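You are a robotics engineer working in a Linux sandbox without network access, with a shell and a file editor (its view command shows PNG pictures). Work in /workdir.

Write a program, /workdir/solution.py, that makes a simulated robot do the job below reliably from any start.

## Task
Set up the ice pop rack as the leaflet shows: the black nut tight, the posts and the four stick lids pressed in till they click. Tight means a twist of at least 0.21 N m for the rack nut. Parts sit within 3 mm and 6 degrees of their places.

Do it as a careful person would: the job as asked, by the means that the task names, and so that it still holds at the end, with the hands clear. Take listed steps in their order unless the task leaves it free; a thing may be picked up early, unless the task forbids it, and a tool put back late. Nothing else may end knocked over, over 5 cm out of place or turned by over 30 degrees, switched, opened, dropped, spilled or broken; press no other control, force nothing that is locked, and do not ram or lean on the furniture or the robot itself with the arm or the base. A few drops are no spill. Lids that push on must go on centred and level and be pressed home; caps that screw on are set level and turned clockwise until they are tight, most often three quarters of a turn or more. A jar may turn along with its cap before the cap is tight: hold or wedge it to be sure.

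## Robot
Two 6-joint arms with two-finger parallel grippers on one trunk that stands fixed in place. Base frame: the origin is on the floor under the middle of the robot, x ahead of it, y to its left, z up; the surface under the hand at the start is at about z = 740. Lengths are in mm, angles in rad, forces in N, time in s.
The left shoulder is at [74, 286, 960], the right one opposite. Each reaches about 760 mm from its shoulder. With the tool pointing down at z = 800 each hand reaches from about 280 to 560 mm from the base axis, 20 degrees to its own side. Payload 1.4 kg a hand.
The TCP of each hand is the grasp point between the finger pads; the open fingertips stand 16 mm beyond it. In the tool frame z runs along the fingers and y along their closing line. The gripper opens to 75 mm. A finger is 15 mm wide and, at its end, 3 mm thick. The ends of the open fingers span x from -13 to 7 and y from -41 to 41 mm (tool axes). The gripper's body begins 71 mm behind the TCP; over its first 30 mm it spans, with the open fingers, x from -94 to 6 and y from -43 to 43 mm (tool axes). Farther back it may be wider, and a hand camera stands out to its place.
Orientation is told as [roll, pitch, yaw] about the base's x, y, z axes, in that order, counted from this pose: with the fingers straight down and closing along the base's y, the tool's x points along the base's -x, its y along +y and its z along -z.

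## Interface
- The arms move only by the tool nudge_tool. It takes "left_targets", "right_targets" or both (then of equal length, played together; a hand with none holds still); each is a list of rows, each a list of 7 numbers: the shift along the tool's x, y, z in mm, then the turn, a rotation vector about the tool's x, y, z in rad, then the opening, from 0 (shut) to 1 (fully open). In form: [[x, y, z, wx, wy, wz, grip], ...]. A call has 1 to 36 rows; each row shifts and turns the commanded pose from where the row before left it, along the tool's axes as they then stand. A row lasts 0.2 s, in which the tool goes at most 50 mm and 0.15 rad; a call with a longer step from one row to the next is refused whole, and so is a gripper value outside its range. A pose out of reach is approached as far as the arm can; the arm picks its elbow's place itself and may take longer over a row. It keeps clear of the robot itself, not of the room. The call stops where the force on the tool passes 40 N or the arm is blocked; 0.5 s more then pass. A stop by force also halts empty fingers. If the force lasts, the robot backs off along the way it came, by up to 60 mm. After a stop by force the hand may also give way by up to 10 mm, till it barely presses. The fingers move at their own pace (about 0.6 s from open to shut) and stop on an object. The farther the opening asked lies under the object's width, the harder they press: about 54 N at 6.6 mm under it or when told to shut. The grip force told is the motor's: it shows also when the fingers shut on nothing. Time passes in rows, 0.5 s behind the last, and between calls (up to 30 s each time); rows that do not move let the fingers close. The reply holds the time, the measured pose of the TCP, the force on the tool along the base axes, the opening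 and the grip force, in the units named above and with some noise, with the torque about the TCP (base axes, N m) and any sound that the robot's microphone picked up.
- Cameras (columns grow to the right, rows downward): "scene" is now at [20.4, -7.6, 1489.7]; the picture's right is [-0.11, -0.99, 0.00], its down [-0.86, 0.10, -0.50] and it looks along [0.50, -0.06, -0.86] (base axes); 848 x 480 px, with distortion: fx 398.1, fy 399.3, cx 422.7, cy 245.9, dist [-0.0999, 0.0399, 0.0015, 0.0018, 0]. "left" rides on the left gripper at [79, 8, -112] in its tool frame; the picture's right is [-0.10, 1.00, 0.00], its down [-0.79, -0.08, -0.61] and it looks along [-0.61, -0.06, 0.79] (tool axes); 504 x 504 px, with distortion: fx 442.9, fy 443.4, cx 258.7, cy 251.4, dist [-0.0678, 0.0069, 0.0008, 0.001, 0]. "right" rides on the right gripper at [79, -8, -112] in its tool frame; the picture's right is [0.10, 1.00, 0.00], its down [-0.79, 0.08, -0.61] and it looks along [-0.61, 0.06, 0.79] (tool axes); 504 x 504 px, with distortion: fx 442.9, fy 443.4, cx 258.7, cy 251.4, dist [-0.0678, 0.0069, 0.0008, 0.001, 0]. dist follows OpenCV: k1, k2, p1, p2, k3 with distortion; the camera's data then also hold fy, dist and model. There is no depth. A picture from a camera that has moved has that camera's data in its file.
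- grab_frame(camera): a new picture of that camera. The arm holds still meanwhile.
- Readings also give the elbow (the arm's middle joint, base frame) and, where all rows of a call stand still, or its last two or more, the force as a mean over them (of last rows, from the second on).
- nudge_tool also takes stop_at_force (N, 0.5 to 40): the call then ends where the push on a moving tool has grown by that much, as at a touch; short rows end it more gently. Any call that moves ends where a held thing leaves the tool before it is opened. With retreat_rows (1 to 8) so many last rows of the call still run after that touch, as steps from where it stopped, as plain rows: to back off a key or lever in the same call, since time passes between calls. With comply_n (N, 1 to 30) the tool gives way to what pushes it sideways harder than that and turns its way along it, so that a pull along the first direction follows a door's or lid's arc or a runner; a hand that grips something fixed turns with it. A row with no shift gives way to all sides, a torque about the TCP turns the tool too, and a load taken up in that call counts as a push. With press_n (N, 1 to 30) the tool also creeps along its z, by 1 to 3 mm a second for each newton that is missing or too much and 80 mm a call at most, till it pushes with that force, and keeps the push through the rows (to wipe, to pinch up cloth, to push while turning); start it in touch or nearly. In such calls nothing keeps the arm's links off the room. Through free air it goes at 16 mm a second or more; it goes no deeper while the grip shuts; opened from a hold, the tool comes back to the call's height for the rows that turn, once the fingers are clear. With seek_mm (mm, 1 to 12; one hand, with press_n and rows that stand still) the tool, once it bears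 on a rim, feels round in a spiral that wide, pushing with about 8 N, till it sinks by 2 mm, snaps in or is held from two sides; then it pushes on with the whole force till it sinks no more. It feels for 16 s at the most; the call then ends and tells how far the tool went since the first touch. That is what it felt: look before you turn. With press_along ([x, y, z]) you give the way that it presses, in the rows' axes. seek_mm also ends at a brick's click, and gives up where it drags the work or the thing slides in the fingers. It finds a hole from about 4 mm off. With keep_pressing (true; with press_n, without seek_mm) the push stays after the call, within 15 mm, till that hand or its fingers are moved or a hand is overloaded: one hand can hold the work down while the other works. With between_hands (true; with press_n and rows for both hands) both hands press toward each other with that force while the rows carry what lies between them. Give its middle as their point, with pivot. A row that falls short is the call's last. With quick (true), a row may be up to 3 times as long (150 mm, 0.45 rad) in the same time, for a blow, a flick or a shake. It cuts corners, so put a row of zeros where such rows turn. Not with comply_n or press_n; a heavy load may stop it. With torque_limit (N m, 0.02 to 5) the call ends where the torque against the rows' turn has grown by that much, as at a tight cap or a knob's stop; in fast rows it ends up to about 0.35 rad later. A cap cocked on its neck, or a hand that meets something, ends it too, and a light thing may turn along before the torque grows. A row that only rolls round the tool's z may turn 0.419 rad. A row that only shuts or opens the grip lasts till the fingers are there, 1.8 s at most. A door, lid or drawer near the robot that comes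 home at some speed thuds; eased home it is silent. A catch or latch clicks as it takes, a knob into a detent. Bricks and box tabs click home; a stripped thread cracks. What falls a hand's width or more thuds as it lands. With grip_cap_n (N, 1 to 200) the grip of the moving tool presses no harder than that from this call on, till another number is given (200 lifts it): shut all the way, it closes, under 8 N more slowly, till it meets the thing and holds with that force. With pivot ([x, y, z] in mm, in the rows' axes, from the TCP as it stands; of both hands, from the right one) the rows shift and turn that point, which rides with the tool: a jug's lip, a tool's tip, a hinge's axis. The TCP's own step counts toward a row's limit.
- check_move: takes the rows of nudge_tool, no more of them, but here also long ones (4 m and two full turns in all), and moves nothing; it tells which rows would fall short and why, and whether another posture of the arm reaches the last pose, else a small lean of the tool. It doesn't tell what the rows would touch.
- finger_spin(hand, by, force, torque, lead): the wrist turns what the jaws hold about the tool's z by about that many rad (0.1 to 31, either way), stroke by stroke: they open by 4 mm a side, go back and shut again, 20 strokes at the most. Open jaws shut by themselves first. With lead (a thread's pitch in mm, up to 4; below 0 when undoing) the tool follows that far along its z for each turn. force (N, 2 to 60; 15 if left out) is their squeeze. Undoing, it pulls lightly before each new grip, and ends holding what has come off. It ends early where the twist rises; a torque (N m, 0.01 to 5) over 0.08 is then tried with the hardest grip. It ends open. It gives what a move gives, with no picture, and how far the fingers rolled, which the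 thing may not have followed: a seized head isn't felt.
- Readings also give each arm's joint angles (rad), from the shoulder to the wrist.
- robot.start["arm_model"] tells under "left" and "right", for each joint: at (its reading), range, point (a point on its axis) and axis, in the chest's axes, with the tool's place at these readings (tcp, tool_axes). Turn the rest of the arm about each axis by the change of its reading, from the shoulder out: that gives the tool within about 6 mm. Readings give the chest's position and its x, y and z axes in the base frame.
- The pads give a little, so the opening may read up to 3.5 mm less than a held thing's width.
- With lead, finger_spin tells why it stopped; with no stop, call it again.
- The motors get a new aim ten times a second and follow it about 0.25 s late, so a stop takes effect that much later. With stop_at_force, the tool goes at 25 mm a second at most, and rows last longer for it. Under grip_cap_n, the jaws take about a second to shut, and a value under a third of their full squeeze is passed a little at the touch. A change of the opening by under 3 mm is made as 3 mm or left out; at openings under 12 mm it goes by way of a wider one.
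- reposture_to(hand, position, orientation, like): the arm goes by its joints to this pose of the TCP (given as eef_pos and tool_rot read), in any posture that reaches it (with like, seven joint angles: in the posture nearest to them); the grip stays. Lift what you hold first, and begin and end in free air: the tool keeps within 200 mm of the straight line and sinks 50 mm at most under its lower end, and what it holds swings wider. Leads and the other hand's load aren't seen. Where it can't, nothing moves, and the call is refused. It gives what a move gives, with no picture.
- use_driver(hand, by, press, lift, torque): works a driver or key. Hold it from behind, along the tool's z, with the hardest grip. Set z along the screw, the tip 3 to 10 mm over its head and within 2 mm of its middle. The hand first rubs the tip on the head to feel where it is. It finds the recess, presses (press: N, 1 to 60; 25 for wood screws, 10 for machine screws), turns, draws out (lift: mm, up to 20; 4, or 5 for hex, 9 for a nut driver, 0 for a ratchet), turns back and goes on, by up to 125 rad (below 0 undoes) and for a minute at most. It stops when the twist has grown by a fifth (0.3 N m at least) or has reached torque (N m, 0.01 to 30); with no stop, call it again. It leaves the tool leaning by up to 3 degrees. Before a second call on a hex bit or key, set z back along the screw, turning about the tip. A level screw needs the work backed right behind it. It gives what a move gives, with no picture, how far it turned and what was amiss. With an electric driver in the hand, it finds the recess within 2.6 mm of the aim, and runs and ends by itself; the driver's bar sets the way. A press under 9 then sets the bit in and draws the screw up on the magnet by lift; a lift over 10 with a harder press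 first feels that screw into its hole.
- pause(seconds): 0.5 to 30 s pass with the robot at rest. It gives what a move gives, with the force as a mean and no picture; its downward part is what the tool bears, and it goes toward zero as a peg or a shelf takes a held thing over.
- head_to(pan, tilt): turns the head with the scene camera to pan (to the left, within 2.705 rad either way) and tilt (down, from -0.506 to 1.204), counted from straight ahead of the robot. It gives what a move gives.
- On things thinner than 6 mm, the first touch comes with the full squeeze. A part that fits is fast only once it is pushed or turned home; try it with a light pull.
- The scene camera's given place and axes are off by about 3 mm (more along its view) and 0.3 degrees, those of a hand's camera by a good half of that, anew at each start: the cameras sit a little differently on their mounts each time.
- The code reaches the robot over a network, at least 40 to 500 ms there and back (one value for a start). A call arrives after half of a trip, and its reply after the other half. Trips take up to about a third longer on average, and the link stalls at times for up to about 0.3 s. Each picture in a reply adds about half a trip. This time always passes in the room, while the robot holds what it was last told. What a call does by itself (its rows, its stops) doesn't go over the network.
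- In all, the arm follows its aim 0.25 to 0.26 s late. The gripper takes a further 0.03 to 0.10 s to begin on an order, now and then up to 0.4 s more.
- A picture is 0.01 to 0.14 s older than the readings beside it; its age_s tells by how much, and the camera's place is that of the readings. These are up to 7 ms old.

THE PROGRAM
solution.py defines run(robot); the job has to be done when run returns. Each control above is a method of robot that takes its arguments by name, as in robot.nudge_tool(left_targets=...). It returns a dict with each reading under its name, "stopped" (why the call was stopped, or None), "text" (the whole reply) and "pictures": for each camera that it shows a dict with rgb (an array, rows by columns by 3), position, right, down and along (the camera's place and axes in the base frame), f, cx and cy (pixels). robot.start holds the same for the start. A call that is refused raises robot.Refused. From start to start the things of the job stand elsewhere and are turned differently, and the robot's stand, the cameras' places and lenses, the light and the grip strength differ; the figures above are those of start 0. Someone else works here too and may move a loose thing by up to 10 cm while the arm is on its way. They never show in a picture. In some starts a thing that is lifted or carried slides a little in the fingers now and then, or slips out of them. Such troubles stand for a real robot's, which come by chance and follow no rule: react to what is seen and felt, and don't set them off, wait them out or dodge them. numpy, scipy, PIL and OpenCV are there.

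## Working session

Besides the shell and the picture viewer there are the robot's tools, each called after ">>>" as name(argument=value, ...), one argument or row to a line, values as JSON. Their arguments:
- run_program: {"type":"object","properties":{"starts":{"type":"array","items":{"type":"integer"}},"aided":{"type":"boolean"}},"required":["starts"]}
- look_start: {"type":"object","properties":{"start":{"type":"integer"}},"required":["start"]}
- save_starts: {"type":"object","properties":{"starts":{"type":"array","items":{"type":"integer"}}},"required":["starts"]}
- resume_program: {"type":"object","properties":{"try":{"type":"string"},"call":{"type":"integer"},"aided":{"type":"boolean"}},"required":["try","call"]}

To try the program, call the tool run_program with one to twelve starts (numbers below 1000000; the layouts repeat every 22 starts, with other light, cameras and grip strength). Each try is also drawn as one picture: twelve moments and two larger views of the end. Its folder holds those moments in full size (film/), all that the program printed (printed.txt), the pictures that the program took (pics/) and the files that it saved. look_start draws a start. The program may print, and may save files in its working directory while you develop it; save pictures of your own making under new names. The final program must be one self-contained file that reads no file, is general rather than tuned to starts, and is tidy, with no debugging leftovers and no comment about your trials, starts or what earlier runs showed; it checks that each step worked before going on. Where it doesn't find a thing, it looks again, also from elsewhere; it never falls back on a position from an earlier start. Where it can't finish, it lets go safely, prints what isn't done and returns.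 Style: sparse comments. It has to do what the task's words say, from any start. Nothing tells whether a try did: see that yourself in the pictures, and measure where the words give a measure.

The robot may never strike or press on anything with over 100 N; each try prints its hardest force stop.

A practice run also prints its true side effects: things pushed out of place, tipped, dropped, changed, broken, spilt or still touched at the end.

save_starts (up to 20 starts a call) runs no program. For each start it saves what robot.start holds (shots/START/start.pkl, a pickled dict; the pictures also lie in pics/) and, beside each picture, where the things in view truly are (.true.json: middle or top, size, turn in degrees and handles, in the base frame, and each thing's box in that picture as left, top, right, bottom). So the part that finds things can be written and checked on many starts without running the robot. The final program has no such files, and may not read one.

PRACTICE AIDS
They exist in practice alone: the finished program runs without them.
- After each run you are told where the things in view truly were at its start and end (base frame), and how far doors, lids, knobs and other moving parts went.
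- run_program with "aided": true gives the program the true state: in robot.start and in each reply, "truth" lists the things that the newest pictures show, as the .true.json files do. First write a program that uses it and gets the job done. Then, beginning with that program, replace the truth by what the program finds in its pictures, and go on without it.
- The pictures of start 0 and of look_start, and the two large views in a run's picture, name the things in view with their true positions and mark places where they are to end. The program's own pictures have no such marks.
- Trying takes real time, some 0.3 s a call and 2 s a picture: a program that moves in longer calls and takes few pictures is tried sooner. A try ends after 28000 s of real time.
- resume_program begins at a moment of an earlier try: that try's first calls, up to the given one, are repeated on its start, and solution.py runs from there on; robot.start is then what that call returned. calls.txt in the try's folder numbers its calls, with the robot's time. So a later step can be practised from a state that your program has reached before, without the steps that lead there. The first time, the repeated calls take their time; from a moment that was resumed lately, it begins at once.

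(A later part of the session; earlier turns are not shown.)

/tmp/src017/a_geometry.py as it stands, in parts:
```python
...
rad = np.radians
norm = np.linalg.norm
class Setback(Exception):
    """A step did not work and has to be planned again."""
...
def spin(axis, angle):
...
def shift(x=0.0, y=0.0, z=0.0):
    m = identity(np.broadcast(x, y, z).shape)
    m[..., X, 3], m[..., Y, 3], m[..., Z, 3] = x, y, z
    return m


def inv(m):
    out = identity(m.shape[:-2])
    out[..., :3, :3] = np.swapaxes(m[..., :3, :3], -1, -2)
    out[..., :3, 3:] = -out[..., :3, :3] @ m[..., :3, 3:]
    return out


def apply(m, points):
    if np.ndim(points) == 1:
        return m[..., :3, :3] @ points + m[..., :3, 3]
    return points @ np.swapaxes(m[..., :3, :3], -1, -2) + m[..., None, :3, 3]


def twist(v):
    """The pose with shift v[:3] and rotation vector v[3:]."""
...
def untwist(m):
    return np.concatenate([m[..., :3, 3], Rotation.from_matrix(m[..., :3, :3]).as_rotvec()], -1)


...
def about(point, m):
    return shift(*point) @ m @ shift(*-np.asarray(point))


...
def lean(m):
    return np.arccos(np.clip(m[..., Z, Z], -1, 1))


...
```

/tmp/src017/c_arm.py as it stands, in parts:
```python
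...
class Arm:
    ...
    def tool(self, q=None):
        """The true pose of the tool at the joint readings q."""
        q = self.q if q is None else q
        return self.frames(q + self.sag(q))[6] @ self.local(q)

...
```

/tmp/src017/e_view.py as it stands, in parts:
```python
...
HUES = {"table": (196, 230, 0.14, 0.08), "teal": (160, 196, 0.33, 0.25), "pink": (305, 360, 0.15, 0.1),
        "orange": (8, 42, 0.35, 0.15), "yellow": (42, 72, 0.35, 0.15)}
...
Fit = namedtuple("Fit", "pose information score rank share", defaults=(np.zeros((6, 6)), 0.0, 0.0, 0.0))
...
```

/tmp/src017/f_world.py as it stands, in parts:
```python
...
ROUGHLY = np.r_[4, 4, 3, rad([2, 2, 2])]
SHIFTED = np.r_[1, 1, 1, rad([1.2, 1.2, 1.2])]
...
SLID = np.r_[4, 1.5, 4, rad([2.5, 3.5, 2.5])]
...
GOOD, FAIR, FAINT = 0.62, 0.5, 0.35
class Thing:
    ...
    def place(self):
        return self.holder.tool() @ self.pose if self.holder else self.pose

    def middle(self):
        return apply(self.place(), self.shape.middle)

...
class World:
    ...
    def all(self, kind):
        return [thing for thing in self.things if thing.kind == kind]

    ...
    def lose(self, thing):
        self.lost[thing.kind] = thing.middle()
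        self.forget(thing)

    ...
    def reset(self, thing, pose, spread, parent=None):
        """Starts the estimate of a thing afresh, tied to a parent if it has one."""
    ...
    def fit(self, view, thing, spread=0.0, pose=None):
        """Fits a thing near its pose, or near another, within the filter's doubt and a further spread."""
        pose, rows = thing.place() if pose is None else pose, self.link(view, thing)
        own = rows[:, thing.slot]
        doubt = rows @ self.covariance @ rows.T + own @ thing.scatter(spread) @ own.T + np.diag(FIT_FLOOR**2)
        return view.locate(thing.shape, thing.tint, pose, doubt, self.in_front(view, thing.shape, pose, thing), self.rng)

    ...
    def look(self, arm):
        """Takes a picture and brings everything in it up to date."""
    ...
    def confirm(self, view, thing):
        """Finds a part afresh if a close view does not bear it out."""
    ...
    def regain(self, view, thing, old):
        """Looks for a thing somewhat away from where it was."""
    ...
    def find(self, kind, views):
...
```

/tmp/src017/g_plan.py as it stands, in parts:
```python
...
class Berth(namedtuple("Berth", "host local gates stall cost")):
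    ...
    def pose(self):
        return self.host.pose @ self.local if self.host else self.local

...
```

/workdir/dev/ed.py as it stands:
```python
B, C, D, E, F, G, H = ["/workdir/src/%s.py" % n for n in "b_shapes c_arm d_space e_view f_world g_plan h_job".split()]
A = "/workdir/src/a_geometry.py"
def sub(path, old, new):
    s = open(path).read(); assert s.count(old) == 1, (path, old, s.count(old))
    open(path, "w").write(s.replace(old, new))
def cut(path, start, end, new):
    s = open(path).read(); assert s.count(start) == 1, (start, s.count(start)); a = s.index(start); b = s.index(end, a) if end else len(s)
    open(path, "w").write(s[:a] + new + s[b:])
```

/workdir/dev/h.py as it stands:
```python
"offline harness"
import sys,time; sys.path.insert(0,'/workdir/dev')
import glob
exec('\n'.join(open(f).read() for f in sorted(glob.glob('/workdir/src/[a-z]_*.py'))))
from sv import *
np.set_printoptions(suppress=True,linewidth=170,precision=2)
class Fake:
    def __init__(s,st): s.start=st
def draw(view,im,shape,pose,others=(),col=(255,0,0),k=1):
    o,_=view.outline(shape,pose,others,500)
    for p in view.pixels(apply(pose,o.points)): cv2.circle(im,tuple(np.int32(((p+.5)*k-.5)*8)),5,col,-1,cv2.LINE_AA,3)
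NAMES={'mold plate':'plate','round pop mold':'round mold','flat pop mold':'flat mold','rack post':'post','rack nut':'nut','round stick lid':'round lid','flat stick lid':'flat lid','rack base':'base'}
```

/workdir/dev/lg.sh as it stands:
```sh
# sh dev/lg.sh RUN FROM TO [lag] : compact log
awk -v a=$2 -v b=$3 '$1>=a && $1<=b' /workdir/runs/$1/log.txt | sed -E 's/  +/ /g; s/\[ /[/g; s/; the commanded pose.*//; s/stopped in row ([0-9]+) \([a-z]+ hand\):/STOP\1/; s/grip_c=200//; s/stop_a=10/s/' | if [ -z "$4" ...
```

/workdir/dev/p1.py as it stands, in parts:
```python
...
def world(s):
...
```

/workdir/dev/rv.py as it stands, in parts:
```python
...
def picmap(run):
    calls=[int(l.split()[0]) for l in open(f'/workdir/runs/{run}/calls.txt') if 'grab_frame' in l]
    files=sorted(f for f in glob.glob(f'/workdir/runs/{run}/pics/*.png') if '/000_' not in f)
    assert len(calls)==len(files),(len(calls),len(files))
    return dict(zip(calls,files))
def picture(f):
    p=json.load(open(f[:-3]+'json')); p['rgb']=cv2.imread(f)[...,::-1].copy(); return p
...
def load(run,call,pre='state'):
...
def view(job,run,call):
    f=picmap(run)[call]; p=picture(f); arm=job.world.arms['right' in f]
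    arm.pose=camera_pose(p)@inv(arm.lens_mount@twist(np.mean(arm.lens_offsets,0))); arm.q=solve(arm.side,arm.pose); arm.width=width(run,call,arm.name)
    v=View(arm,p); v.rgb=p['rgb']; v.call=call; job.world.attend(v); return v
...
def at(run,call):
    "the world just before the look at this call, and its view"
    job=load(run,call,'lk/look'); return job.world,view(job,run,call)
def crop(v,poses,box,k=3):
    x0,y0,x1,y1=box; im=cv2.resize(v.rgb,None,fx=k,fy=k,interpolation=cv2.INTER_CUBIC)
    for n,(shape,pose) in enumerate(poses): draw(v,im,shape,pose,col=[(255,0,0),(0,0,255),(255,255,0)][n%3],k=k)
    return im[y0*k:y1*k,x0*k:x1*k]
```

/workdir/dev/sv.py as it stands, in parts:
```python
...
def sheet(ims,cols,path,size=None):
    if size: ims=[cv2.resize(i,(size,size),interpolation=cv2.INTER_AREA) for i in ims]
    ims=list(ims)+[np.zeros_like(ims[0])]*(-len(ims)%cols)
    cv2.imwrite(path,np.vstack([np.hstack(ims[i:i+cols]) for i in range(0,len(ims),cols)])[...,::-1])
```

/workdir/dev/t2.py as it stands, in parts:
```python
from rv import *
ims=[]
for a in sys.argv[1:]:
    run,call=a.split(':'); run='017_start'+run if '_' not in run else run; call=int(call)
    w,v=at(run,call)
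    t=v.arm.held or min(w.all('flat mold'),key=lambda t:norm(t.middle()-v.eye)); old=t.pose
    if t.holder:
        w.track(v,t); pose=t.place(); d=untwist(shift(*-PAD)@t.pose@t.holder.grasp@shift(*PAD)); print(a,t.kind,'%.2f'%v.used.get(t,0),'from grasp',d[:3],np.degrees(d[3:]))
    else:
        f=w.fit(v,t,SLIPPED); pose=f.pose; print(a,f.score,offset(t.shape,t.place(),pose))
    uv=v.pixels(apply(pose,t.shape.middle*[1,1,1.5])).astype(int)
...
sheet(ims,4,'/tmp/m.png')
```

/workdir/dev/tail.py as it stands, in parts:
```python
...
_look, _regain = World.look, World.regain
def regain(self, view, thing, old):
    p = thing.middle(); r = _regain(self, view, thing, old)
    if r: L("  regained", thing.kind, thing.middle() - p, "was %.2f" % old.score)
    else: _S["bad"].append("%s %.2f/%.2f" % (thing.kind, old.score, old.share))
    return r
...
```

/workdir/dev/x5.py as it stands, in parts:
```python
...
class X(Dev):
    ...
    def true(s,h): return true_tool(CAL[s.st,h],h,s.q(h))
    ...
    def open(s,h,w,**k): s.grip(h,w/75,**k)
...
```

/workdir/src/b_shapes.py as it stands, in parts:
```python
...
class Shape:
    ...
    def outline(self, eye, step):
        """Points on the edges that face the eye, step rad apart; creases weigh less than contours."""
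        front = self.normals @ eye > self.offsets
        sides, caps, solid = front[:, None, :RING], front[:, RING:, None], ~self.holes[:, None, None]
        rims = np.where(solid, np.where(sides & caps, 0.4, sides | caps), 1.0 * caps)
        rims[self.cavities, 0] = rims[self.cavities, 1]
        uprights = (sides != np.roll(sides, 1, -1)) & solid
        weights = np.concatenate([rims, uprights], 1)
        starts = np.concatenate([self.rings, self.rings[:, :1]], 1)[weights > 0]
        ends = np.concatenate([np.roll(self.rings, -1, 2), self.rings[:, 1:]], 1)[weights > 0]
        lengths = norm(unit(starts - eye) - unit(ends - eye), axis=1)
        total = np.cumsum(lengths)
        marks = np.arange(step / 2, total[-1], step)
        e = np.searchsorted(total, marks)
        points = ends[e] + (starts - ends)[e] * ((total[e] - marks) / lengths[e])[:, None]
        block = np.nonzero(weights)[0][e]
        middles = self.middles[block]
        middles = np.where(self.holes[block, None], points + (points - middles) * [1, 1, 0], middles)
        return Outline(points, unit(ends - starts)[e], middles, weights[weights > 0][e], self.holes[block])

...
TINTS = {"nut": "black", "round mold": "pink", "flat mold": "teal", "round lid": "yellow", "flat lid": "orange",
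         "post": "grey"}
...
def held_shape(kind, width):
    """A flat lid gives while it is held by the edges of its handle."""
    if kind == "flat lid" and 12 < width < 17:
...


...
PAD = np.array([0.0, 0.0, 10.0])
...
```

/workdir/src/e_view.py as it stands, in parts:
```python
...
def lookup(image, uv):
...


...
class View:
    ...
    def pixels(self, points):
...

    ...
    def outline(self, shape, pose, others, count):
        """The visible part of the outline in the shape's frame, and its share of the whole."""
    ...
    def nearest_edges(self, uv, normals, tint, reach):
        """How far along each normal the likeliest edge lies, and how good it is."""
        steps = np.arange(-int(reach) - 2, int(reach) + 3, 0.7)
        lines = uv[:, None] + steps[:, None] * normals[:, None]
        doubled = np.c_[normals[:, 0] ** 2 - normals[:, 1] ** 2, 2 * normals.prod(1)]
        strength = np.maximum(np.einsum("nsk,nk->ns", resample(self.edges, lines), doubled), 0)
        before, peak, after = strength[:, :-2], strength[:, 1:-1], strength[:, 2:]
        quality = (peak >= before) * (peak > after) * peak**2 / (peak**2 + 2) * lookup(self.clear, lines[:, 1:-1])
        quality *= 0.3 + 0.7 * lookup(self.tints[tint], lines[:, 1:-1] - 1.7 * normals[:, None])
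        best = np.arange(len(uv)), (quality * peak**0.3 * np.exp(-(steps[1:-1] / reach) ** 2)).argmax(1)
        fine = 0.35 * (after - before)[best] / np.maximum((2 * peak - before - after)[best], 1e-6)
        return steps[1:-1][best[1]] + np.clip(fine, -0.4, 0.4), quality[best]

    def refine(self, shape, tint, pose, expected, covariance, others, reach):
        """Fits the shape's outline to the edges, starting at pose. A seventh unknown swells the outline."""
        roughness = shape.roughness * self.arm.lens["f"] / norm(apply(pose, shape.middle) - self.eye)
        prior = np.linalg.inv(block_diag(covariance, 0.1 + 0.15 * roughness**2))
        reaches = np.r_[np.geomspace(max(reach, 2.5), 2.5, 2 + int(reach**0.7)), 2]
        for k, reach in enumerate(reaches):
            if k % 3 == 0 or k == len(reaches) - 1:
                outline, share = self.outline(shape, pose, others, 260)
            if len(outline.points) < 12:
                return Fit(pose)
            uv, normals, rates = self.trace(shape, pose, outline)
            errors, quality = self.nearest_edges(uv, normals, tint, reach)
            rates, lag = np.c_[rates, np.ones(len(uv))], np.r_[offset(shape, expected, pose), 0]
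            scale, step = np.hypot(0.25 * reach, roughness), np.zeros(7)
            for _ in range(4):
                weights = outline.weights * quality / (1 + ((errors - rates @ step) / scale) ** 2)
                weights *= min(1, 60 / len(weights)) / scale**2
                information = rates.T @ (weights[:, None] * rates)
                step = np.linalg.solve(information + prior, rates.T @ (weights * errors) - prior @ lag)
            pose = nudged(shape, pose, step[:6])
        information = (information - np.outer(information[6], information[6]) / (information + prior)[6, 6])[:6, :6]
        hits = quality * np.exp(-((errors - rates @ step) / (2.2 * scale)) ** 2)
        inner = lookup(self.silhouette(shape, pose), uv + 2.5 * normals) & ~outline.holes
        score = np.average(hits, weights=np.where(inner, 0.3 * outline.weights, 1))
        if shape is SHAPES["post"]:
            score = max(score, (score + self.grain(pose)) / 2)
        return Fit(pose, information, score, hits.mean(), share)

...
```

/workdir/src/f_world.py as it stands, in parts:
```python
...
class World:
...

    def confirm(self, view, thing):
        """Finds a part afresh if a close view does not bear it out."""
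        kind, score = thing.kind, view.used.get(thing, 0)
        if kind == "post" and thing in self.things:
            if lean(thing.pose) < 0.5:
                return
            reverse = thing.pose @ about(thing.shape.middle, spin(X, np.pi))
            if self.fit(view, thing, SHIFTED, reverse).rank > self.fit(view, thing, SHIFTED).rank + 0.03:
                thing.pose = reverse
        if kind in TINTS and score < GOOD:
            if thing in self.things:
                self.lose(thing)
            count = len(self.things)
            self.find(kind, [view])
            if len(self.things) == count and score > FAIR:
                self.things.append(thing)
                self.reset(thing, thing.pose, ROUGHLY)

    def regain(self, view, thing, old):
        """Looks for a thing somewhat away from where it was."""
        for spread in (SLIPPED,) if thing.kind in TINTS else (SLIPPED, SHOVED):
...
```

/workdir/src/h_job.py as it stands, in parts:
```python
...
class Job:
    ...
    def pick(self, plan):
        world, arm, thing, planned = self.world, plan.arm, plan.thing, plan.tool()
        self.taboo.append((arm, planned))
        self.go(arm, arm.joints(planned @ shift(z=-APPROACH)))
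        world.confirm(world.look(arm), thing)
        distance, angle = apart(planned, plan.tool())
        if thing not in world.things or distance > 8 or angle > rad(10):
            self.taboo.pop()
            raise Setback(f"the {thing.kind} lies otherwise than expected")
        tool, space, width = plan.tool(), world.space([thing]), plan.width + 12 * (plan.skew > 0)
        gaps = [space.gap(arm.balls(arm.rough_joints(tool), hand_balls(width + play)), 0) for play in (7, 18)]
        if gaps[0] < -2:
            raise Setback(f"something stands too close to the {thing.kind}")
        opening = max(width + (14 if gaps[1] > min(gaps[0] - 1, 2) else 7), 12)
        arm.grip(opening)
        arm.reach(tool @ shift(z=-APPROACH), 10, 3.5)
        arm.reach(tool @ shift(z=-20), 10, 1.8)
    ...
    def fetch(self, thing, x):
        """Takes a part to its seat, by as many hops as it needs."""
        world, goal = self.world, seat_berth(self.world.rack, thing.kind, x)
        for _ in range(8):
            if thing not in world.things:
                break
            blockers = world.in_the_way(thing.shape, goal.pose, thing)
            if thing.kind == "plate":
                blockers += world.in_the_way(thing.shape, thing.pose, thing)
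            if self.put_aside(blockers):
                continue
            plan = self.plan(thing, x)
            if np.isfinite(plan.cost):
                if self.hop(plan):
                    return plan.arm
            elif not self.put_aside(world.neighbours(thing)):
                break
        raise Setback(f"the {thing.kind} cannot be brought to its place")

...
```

View /tmp/m.png

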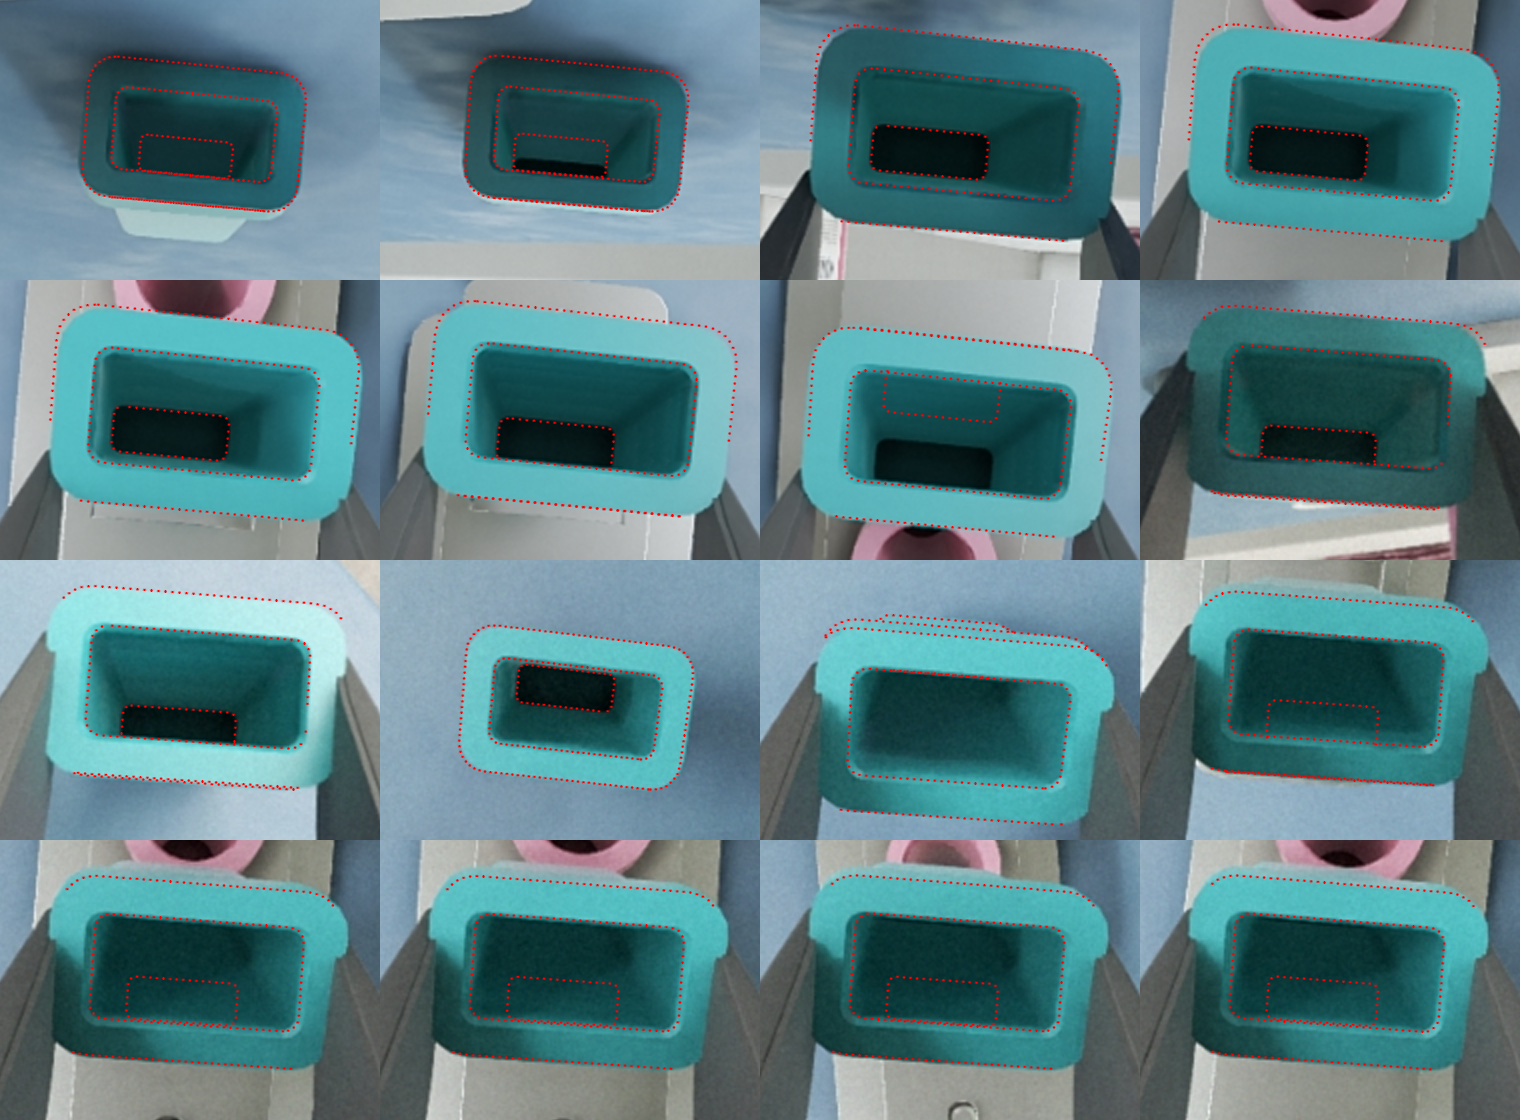

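```bash
cd /workdir/dev; cat > /tmp/e1.py <<'EOF'
from ed import *
sub(B, "rims[self.cavities, 0] = rims[self.cavities, 1]", "rims[self.cavities, 0] = 2 * rims[self.cavities, 1]")
sub(E, '''        return Fit(pose, information, score, hits.mean(), share)''',
'''        spilt = lookup(self.tints[tint], uv + 3.5 * normals) & ~inner & ~outline.holes & (tint in HUES)
        return Fit(pose, information, score, np.average(hits * (1 - spilt), weights=np.maximum(outline.weights, 1)), share)''')
EOF
PYTHONPATH=. python /tmp/e1.py; cat > t4.py <<'EOF'
"rank vs in-hand tilt"
from rv import *
for a in sys.argv[1:]:
    run,call=a.split(':'); run='017_start'+run if '_' not in run else run; call=int(call)
    w,v=at(run,call); arm=v.arm; t=arm.held; out=[]
    t.shape=held_shape(t.kind,round(arm.width*5)/5)
    base=about(PAD,twist(untwist(shift(*-PAD)@t.pose@arm.grasp@shift(*PAD))*[1,0,1,0,0,0]))@inv(arm.grasp)
    for ang in np.arange(-30,31,5):
        f=w.fit(v,t,SLID*[1,1,1,1,.4,1],arm.tool()@about(PAD,spin(Y,rad(ang)))@base)
        d=untwist(shift(*-PAD)@inv(arm.tool())@f.pose@arm.grasp@shift(*PAD)); out.append('%.0f:%.2f'%(np.degrees(d[4]),f.rank))
    print(a,*out)
EOF
python t4.py 13:408 13:410 13:463 13:466 19:37 19:39 12:354 12:356 12:359 12:413; python t2.py 13:398 13:400 13:408 13:410 13:417 13:463 13:466 19:37 19:39 12:345 12:354 12:356 12:359 12:364 12:413 12:438
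```

```text
13:408 -24:0.53 -18:0.60 -18:0.60 -14:0.61 -10:0.78 -2:0.55 4:0.60 -4:0.36 6:0.57 8:0.48 26:0.45 26:0.45 27:0.44
13:410 -26:0.53 -18:0.65 -18:0.64 -15:0.66 -10:0.81 -10:0.81 -1:0.70 2:0.65 4:0.60 12:0.51 22:0.41 26:0.50 30:0.47
13:463 -25:0.56 -18:0.65 -16:0.69 -13:0.81 -12:0.80 -1:0.70 -1:0.71 2:0.69 6:0.65 9:0.59 19:0.47 26:0.44 31:0.44
13:466 -27:0.55 -18:0.66 -16:0.68 -13:0.80 -12:0.80 -1:0.70 -0:0.72 6:0.66 6:0.64 13:0.54 17:0.47 26:0.46 32:0.46
19:37 -29:0.42 -13:0.58 -13:0.59 -1:0.81 -1:0.82 -1:0.82 -1:0.82 -1:0.82 -1:0.82 16:0.61 17:0.59 17:0.57 17:0.56
19:39 -30:0.43 -27:0.39 -19:0.42 -13:0.60 -4:0.69 -3:0.71 -1:0.84 2:0.73 12:0.58 12:0.63 16:0.63 18:0.54 31:0.37
12:354 -23:0.57 -23:0.57 -23:0.57 -16:0.51 -8:0.55 -0:0.70 -0:0.69 -0:0.70 -0:0.69 3:0.53 5:0.52 24:0.39 26:0.37
12:356 -26:0.62 -24:0.62 -18:0.64 -18:0.64 -8:0.67 -0:0.70 -0:0.70 -0:0.66 8:0.44 14:0.44 22:0.47 24:0.46 29:0.32
12:359 -26:0.58 -21:0.67 -20:0.68 -8:0.62 -8:0.63 -6:0.61 -0:0.67 -0:0.66 -0:0.67 -0:0.58 22:0.46 23:0.49 24:0.49
12:413 -26:0.55 -21:0.56 -18:0.53 -18:0.53 -8:0.58 -3:0.57 -0:0.67 -0:0.69 -0:0.68 4:0.48 21:0.43 24:0.47 25:0.46
13:398 0.5646042388278303 [-3.24 -6.24  0.19  0.   -0.    0.  ]
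13:400 0.6238662334183612 [-1.05 -1.27  9.25  0.16 -0.09 -0.01]
13:408 flat mold 0.74 from grasp [14.04 -0.6   6.77] [  2.22 -10.13   1.62]
13:410 flat mold 0.78 from grasp [14.37 -0.52  6.18] [  2.15 -10.24   1.48]
13:417 flat mold 0.79 from grasp [14.34 -0.55  6.29] [  2.02 -10.45   1.46]
13:463 flat mold 0.79 from grasp [13.76  0.    7.14] [  0.35 -12.84   1.02]
13:466 flat mold 0.79 from grasp [13.36  0.28  8.01] [  0.54 -12.41   0.93]
19:37 flat mold 0.81 from grasp [-0.47  0.12  1.02] [ 0.52 -0.73 -0.25]
19:39 flat mold 0.83 from grasp [-0.47  0.01  0.98] [ 0.5  -0.65 -0.31]
12:345 0.7477519005783921 [-0.31 -2.    1.32  0.    0.   -0.01]
12:354 flat mold 0.74 from grasp [ 0.64 -0.75  1.68] [ 1.26 -0.28  0.37]
12:356 flat mold 0.69 from grasp [ 0.65 -0.8   1.53] [ 1.51 -0.2   0.37]
12:359 flat mold 0.73 from grasp [-3.68  0.37  5.3 ] [  1.12 -18.37  -0.07]
12:364 flat mold 0.73 from grasp [-3.75  0.61  5.41] [ -0.75 -18.46  -0.89]
12:413 flat mold 0.71 from grasp [ 0.72 -0.79  1.36] [ 1.14 -0.26  0.65]
12:438 flat mold 0.70 from grasp [ 0.74 -0.82  1.05] [ 1.05 -0.17  0.57]
```

```bash
cd /workdir/dev; cat > t5.py <<'EOF'
"replay look + confirm at a call"
from rv import *
ims=[]
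for a in sys.argv[1:]:
    run,call,kind=a.split(':'); run='017_start'+run if '_' not in run else run; call=int(call); kind=kind.replace('_',' ')
    w,v=at(run,call); arm=v.arm
    t=min(w.all(kind),key=lambda t:norm(t.middle()-apply(arm.tool(),np.array([0,0,70.])))); old=t.place(); oldc=v.into@old
    arm.picture=lambda: picture(picmap(run)[call])
    v2=w.look(arm); v2.rgb=v.rgb; s=v2.used.get(t,0); w.confirm(v2,t); kept=t in w.things
    t2=min(w.all(kind),key=lambda t:norm(t.middle()-apply(old,t.shape.middle))) if w.all(kind) else t
    print(a,'%.2f'%s,'kept' if kept else 'LOST',apply(old,t.shape.middle),'l%.0f'%np.degrees(lean(old)),'->',t2.middle(),'l%.0f'%np.degrees(lean(t2.pose)),'%.2f'%v2.used.get(t2,0))
    uv=v2.pixels(t2.middle()).astype(int); x,y=np.clip(uv,[95,70],[405,430])
    box=(x-95,y-70,x+95,y+70); ims.append(crop(v2,[(t.shape,t2.place()),(t.shape,v2.camera@oldc)],box,2))
    m=np.uint8(np.dstack([v2.tints[t.tint]*255]*3))[box[1]:box[3],box[0]:box[2]]; ims.append(cv2.resize(m,None,fx=2,fy=2))
sheet(ims,4,'/tmp/m.png')
EOF
python t5.py 13:398:flat_mold 13:400:flat_mold 17:255:flat_mold 17:261:flat_mold 17:295:flat_mold 13:153:nut; grep -n "SETBACK" ../runs/017_start13/log.txt
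```

```text
13:398:flat_mold 0.55 kept [340.  329.1 752. ] l85 -> [338.16 325.26 751.89] l85 0.55
13:400:flat_mold 0.56 kept [338.7  327.21 743.22] l75 -> [339.3  325.44 742.3 ] l72 0.56
17:255:flat_mold 0.76 kept [239.09 532.45 784.2 ] l0 -> [238.81 532.07 784.72] l0 0.76
17:261:flat_mold 0.64 kept [238.67 531.98 784.93] l0 -> [238.56 531.94 785.13] l0 0.64
17:295:flat_mold 0.61 LOST [239.05 534.2  782.29] l0 -> [239.66 531.66 785.34] l0 0.61
13:153:nut 0.00 LOST [254.54 335.54 750.75] l0 -> [254.54 335.54 750.75] l0 0.00
202:153 263.7      !! SETBACK the nut lies otherwise than expected
215:160 285.1      !! SETBACK the nut lies otherwise than expected
227:166 303.1      !! SETBACK the nut lies otherwise than expected
289:198 380.7      !! SETBACK the nut lies otherwise than expected
525:398 789.2      !! SETBACK the flat mold lies otherwise than expected
592:459 873.0        !! SETBACK the flat mold does not go in
```

View /tmp/m.png

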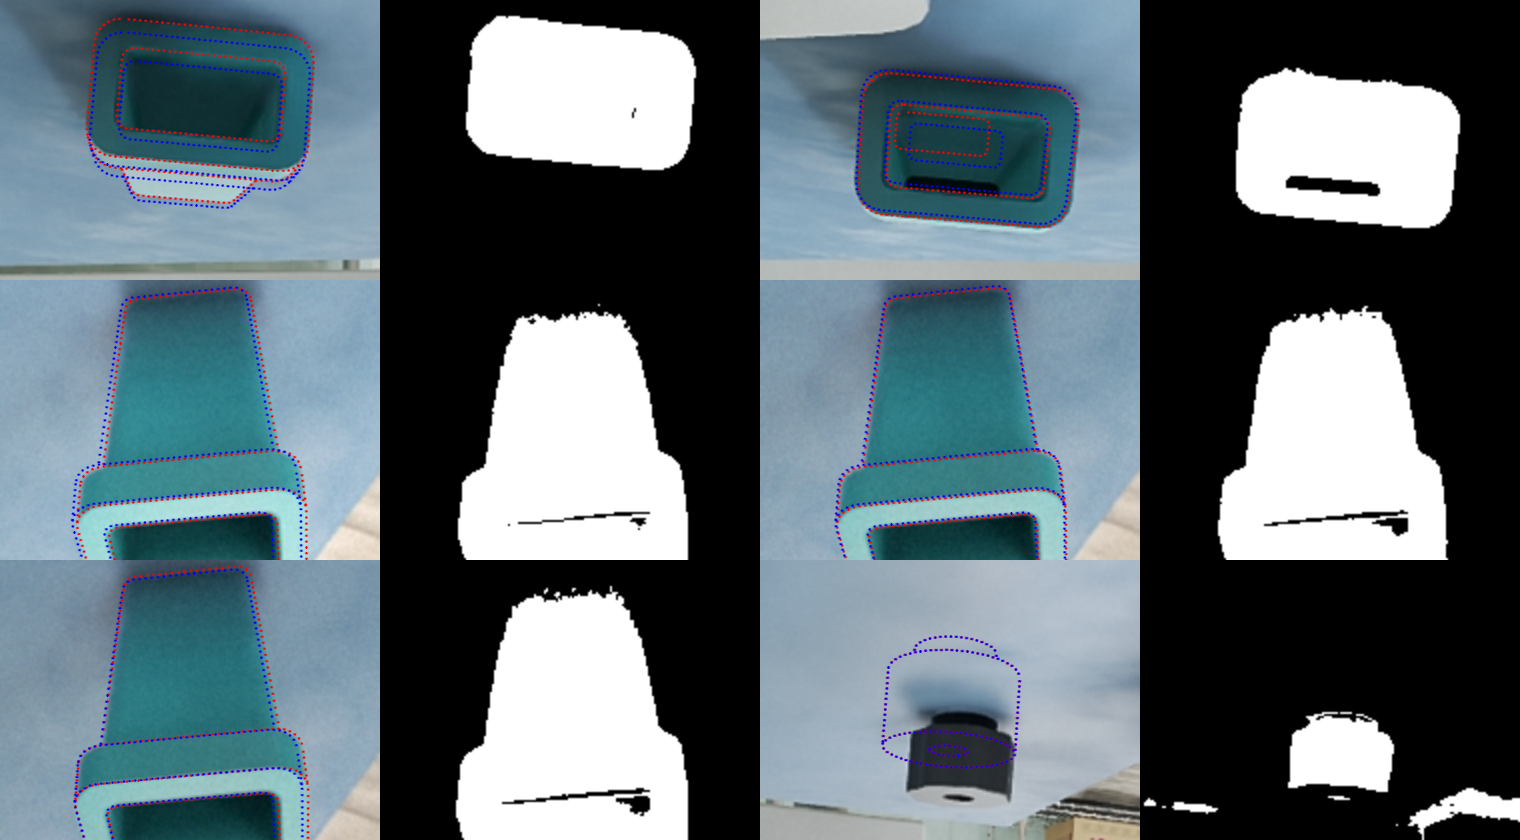

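```bash
cd /workdir; W=150 sh dev/lg.sh 017_start13 145 235 | grep -v "^[0-9]* [0-9.]* - " | cut -c1-170; grep found runs/017_start13/log.txt | grep nut; python - <<'EOF'
import json
for t in json.load(open('/workdir/shots/13/pics/000_scene.true.json')):
    if 'nut' in str(t): print(t)
EOF
```

```text
149 252.2 J.check left plate[373.5 -150.3 830.6] l0 0.0
150 252.2 look 0.3s base 0.56 d0.7; plate 0.72 d0.7; mold board 0.83 d0.4;
150 252.2 STATE [('plate', 0.0)] cpu 42
150 252.2 J.install nut
150 252.2 J.pick nut[254.5 335.5 750.8] l0 right w29 pitch50 skew0 cost0.4
153 263.7 W.lose nut[254.5 335.5 750.8] l0
153 263.7 look 0.4s BAD nut 0.24/1.00
153 263.7 !! SETBACK the nut lies otherwise than expected
153 263.7 J.install nut
153 263.7 J.scan (32, 3) 2
156 275.1 look 0.2s
158 281.4 look 0.2s mold board 0.86 d1.5; flat mold 0.58 d1.3; round mold 0.83 d1.4;
158 281.4 identified nut[227.8 429.1 754.7] l0 [0. 0. 100.]
158 281.4 J.pick nut[227.8 429.1 754.7] l0 left w29 pitch30 skew0 cost0.3
160 285.1 look 0.3s BAD nut 0.49/1.00
160 285.1 W.lose nut[227.8 429.1 754.7] l0
160 285.1 !! SETBACK the nut lies otherwise than expected
160 285.1 J.install nut
160 285.1 J.scan (28, 3) 2
162 290.5 look 0.2s mold board 0.90 d1.6;
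164 295.8 look 0.1s
164 295.8 identified nut[228.3 428.9 753.2] l0 [-0. -0. 100.]
164 295.8 J.pick nut[228.3 428.9 753.2] l0 left w29 pitch30 skew0 cost0.4
166 303.1 look 0.3s BAD nut 0.50/1.00
166 303.1 W.lose nut[228.3 428.9 753.2] l0
166 303.1 !! SETBACK the nut lies otherwise than expected
166 303.1 J.survey
166 303.1 J.scan (462, 3) 12
168 311.1 look 0.1s
170 313.1 look 0.2s mold board 0.75 d1.6; round mold 0.83 d1.7;
172 315.7 look 0.3s base 0.71 d1.6; mold board 0.95 d0.9; lid board 0.89 d1.2; flat mold 0.74 d1.0; flat mold 0.96 d0.5; flat lid 0.81 d1.0; round lid
174 318.3 look 0.1s mold board 0.95 d0.7; round mold 0.85 d1.2;
176 322.1 W.lose flat mold[198.3 182.3 752. ] l85
176 322.1 look 0.3s mold board 0.82 d0.8; round mold 0.90 d0.8; BAD flat mold 0.33/0.82
179 331.4 look 0.2s mold board 0.75 d1.5; round mold 0.85 d1.8;
181 335.3 look 0.2s lid board 0.91 d1.0; round lid 0.84 d2.8;
183 338.6 look 0.1s
185 340.6 look 0.3s lid board 0.75 d1.4; flat lid 0.88 d1.7; flat lid 0.90 d1.3;
187 343.6 look 0.3s base 0.57 d1.7; mold board 0.64 d1.6; flat lid 0.88 d2.1; flat lid 0.93 d1.6; round lid 0.83 d1.3; round mold 0.79 d1.3;
189 349.0 look 0.2s lid board 0.71 d1.1; flat lid 0.84 d1.0; flat lid 0.90 d1.1; round lid 0.81 d1.0;
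191 351.7 look 0.2s base 0.81 d1.9; mold board 0.80 d2.2; flat mold 0.54 d1.8; round lid 0.83 d1.8;
191 351.7 identified nut[228.5 428.5 753.3] l0 [0. -0. 100.]
191 351.7 identified round mold[472.9 289.3 783.4] l0 [-0.1 -0. 100. ]
191 351.7 identified round mold[222.4 10.5 783.2] l0 [0.1 0.2 100. ]
191 351.7 identified flat mold[260.2 -70. 782.4] l0 [0. 0.1 100. ]
191 351.7 identified round lid[422.9 -503.5 801.3] l0 [0. 0.2 100. ]
191 351.7 identified round lid[266.4 -165.9 765.7] l111 [-42.2 -83.3 -35.7]
191 351.7 identified flat lid[243.5 -324.7 762. ] l107 [-31.8 -90.2 -29.2]
191 351.7 identified flat lid[419.3 -366.6 756.7] l96 [64.2 -76. -10. ]
191 351.7 found base[374.3 -150.8 793.1] l0
191 351.7 found mold board[409. 144.3 754.9] l0
191 351.7 found lid board[377.8 -466.1 772.9] l0
191 351.7 found plate rest[498.6 -132.8 746.9] l0
191 351.7 found nut[228.5 428.3 753.3] l0
191 351.7 found round mold[472.9 289. 783.5] l0
191 351.7 found round mold[222.3 10.2 783.3] l0
191 351.7 found flat mold[260.1 -70.4 782.5] l0
191 351.7 found round lid[422.9 -503.5 801.4] l0
191 351.7 found round lid[266.4 -165.9 765.7] l111
191 351.7 found flat lid[243.6 -324.7 762. ] l107
191 351.7 found flat lid[419.3 -366.6 756.7] l96
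191 351.7 STATE [('plate', 0.0)] cpu 63
191 351.7 J.install nut
191 351.7 J.scan (22, 3) 2
193 366.5 look 0.2s mold board 0.82 d2.2; round mold 0.87 d2.0; nut 0.58 d3.6;
195 371.5 look 0.1s mold board 0.88 d1.4; round mold 0.86 d2.2; nut 0.76 d1.0;
195 371.5 identified flat mold[197.4 181.4 752.9] l86 [-77. 63.5 6.3]
195 371.5 J.pick nut[228.6 428.6 751.1] l0 left w29 pitch30 skew0 cost0.2
198 380.7 look 0.3s BAD nut 0.47/1.00
198 380.7 W.lose nut[228.6 428.6 751.1] l0
198 380.7 !! SETBACK the nut lies otherwise than expected
198 380.7 J.install nut
198 380.7 J.scan (28, 3) 2
200 385.9 look 0.2s round mold 0.96 d1.9;
202 387.8 look 0.1s
202 387.8 identified nut[228.2 430.2 751.7] l0 [-0. 0. 100.]
202 387.8 J.pick nut[228.2 430.2 751.7] l0 left w29 pitch30 skew0 cost0.4
204 393.9 look 0.2s nut 0.52 d1.6;
204 393.9 W.lose nut[228.7 430.5 751.8] l0
212 403.9 look 0.8s
212 403.9 J.put nut[229.5 430.1 776.4] l0 left w29 pitch30 skew0 cost0.4
213 410.6 J.lower left base[374.3 -150.8 840.1] l0
214 410.6 look 0.6s base 0.76 d0.9; nut 0.93 d0.8;
221 417.7 look 0.6s base 0.78 d1.5; nut 0.93 d0.1;
 26  50.3  found nut[255.1 335.5 751.4] l0
191 351.7  found nut[228.5 428.3 753.3] l0
```

```bash
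cd /workdir/dev; python t5.py 13:160:nut 13:166:nut 13:198:nut 13:204:nut 13:212:nut 13:214:nut
```

```text
13:160:nut 0.00 LOST [227.82 429.12 754.66] l0 -> [227.82 429.12 754.66] l0 0.00
13:166:nut 0.00 LOST [228.33 428.88 753.25] l0 -> [228.33 428.88 753.25] l0 0.00
13:198:nut 0.00 LOST [228.64 428.59 751.08] l0 -> [228.64 428.59 751.08] l0 0.00
13:204:nut 0.52 kept [228.22 430.2  751.71] l0 -> [228.72 430.46 751.83] l0 0.52
13:212:nut 0.00 LOST [229.52 430.12 776.37] l0 -> [229.52 430.12 776.37] l150 0.00
13:214:nut 0.93 kept [ 371.52 -154.02  870.03] l0 -> [ 371.44 -154.5   870.9 ] l150 0.93
```

View /tmp/m.png

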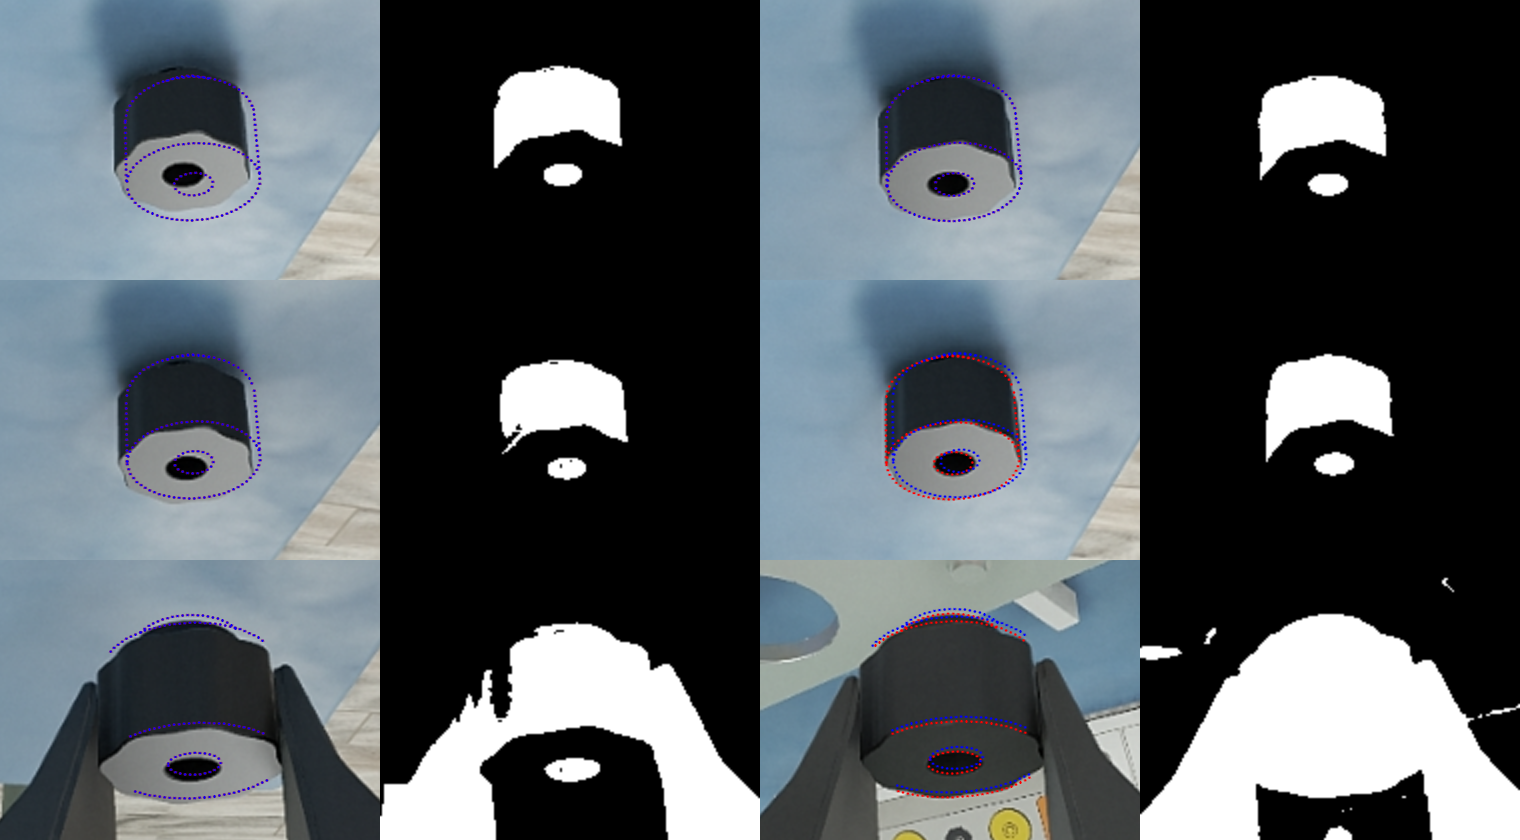

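```bash
cd /workdir/dev; cat > /tmp/e1.py <<'EOF'
from ed import *
sub(E, '''        quality *= 0.3 + 0.7 * lookup(self.tints[tint], lines[:, 1:-1] - 1.7 * normals[:, None])
''', '''        inside = lines[:, 1:-1] - 1.7 * normals[:, None]
        sheen = np.interp(self.camera[Z, Z], (-0.8, -0.55), (0, 0.8))  # seen at a slant, any top may glare grey
        quality *= np.clip(lookup(self.tints[tint], inside) + sheen * lookup(self.tints["grey"], inside), 0.3, 1)
''')
EOF
PYTHONPATH=. python /tmp/e1.py; sed -i "s/print(a,'%.2f'%s,/print(a,'cam z %.2f'%v2.camera[2,2],'%.2f'%s,/" t5.py; python t5.py 13:160:nut 13:166:nut 13:198:nut 13:204:nut 13:398:flat_mold 17:255:flat_mold 17:261:flat_mold 17:295:flat_mold 13:153:nut
```

```text
13:160:nut cam z -0.37 0.74 kept [227.82 429.12 754.66] l0 -> [228.34 429.39 753.04] l0 0.74
13:166:nut cam z -0.38 0.73 kept [228.33 428.88 753.25] l0 -> [228.74 429.03 753.07] l0 0.73
13:198:nut cam z -0.38 0.71 kept [228.64 428.59 751.08] l0 -> [228.88 428.61 751.36] l0 0.71
13:204:nut cam z -0.38 0.74 kept [228.22 430.2  751.71] l0 -> [228.67 430.42 751.91] l0 0.74
13:398:flat_mold cam z -0.14 0.65 kept [340.  329.1 752. ] l85 -> [338.19 325.3  751.88] l85 0.65
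17:255:flat_mold cam z -0.53 0.76 kept [239.09 532.45 784.2 ] l0 -> [238.81 532.07 784.72] l0 0.76
17:261:flat_mold cam z -0.53 0.71 kept [238.67 531.98 784.93] l0 -> [238.56 531.94 785.14] l0 0.71
17:295:flat_mold cam z -0.54 0.69 kept [239.05 534.2  782.29] l0 -> [239.24 532.62 784.3 ] l0 0.69
13:153:nut cam z -0.04 0.00 LOST [254.54 335.54 750.75] l0 -> [254.54 335.54 750.75] l0 0.00
```

```bash
cd /workdir/dev; cat > /tmp/e1.py <<'EOF'
from ed import *
cut(F, "    def confirm(self, view, thing):", "    def regain(", '''    def confirm(self, view, thing):
        """Finds a part afresh if a close view does not bear it out; it stays if nothing fits better."""
        kind, known = thing.kind, thing in self.things
        if kind == "post" and known:
            if lean(thing.pose) < 0.5:
                return
            reverse = thing.pose @ about(thing.shape.middle, spin(X, np.pi))
            if self.fit(view, thing, SHIFTED, reverse).rank > self.fit(view, thing, SHIFTED).rank + 0.03:
                thing.pose = reverse
        if kind in TINTS and view.used.get(thing, 0) < GOOD:
            likely = known and self.fit(view, thing).score > (FAIR if kind == "post" else FAINT)
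            if known:
                self.lose(thing)
            count = len(self.things)
            self.find(kind, [view])
            if len(self.things) == count and likely:
                self.things.append(thing)
                self.reset(thing, thing.pose, ROUGHLY)

''')
sub(H, '''        if thing not in world.things or distance > 8 or angle > rad(10):
            self.taboo.pop()
''', '''        if thing not in world.things:
            raise Setback(f"the {thing.kind} is not where it was")
        if distance > 8 or angle > rad(10):
            self.taboo.pop()
''')
EOF
PYTHONPATH=. python /tmp/e1.py; cd ..; for r in runs/01[3-7]_start*; do grep -H -B3 "left the tool" $r/log.txt | grep -E "left the tool" | grep -v SETBACK | sed -E 's/  +/ /g; s/lag \[[^]]*\] \[[^]]*\] //' | cut -c1-200; done; W=200 sh dev/lg.sh 017_start12 461 470; grep "found base" runs/017_start12/log.txt | head -1
```

```text
runs/013_start1/log.txt:555 1020.5 - r 27 at [ 407. -497.2 833.8] F [ 1. -0.6 -1. ] Tz -0.04 w 0.0 held [ 406.5 -474.7 814.8] stopped in row 13 (right hand): the held thing left the tool; the commande
runs/013_start2/log.txt:425 825.9 - r 16 at [ 408.9 -296. 868.2] F [-1.1 -0.1 0. ] Tz 0.04 w 0.0 held [ 392.4 -289.1 856.4] stopped in row 6 (right hand): the held thing left the tool; the commanded p
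runs/016_start4/log.txt: 74 166.5 - l 18 at [510. 90.6 875.8] F [-2.5 0.3 -0.4] Tz -0.02 w 0.0 held [515.4 89.3 809.2] stopped in row 13 (left hand): the held thing left the tool; the commanded pose i
runs/016_start4/log.txt:100 251.7 - l 23 at [525.7 104.4 872.6] F [-0.7 -0.6 0.5] Tz -0.04 w 0.0 held [530.5 109.7 818.4] heard: thud stopped in row 17 (left hand): the held thing left the tool; the c
runs/016_start6/log.txt: 42 126.0 - l 14 at [398.4 170.5 881.6] F [-0.7 1. 0.7] Tz 0.03 w 0.0 held [402.2 172.9 805.1] stopped in row 5 (left hand): the held thing left the tool; the commanded pose is
runs/016_start6/log.txt:627 1544.7 - l 19 at [428.7 357.5 844.7] F [-1.2 -0.1 -0.1] Tz 0.00 w 0.0 held [449.1 431. 794.5] stopped in row 6 (left hand): the held thing left the tool; the commanded pose
runs/016_start9/log.txt:367 699.6 - r 34 at [ 253.9 -657.4 836.8] F [ 0.7 -1.1 -0.6] Tz 0.04 w 0.0 held [ 290.4 -671.9 835. ] stopped in row 6 (right hand): the held thing left the tool; the commanded
runs/017_start12/log.txt:465 869.3 - r 32 at [ 297.9 -128.7 881.2] F [1.1 0.3 0.7] Tz -0.04 w 0.0 held [300.8 -33.8 869.7] stopped in row 27 (right hand): the held thing left the tool; the commanded p
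461 857.8 - r 1 at [424.4 -251. 932.7] F [-0.8 0.5 -1. ] Tz 0.00 w 45.2 held [425.6 -245.3 837.2] 
462 859.5 - r 5 at [423.8 -250.3 932.2] F [-0.7 0.1 0.1] Tz -0.04 w 45.2 held [424.7 -242.3 836.9] s STOP5 the force on the tool changed by as much as was asked
463 860.9 - r 3 at [425.5 -250.1 931.9] F [1.6 -1.8 2.2] Tz -0.01 w 45.2 held [426.8 -241.6 836.7] 
463 860.9 !! SETBACK the flat mold does not go in
464 863.2 - r 8 at [426.7 -248.9 1018.3] F [0.1 0.5 -1. ] Tz -0.02 w 45.2 held [427.9 -240. 923.1] 
464 863.2 J.set_down right
465 869.3 - r 32 at [297.9 -128.7 881.2] F [1.1 0.3 0.7] Tz -0.04 w 0.0 held [300.8 -33.8 869.7] STOP27 the held thing left the tool
465 869.3 !! SETBACK the right arm was stopped: STOP27 the held thing left the tool
465 869.3 J.let_go right
465 869.3 W.lose flat mold[299.1 -77.7 872.4] l87
466 870.5 - r 1 at [298. -129. 881.1] F [-0.4 0.7 -0.7] Tz 0.00 w 14.0  heard: thud, thud, thud 
466 870.5 J.install flat mold
466 870.5 J.scan (35, 3) 2
467 875.5 - r 21 at [206.6 -496. 982.9] F [-0.8 0.2 -0.7] Tz 0.01 w 74.9 
468 879.7 - l 17 at [263.2 -39.4 929. ] F [0. -0.1 0.6] Tz -0.01 w 74.9 
469 879.7 look 0.3s base 0.60 d1.5; mold board 0.86 d1.0;
470 884.5 - l 17 at [210.8 475.4 978.9] F [0.8 0.7 -0.4] Tz 0.01 w 74.9 
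 26  51.7  found base[ 423.2 -149.3  792.9] l0
```

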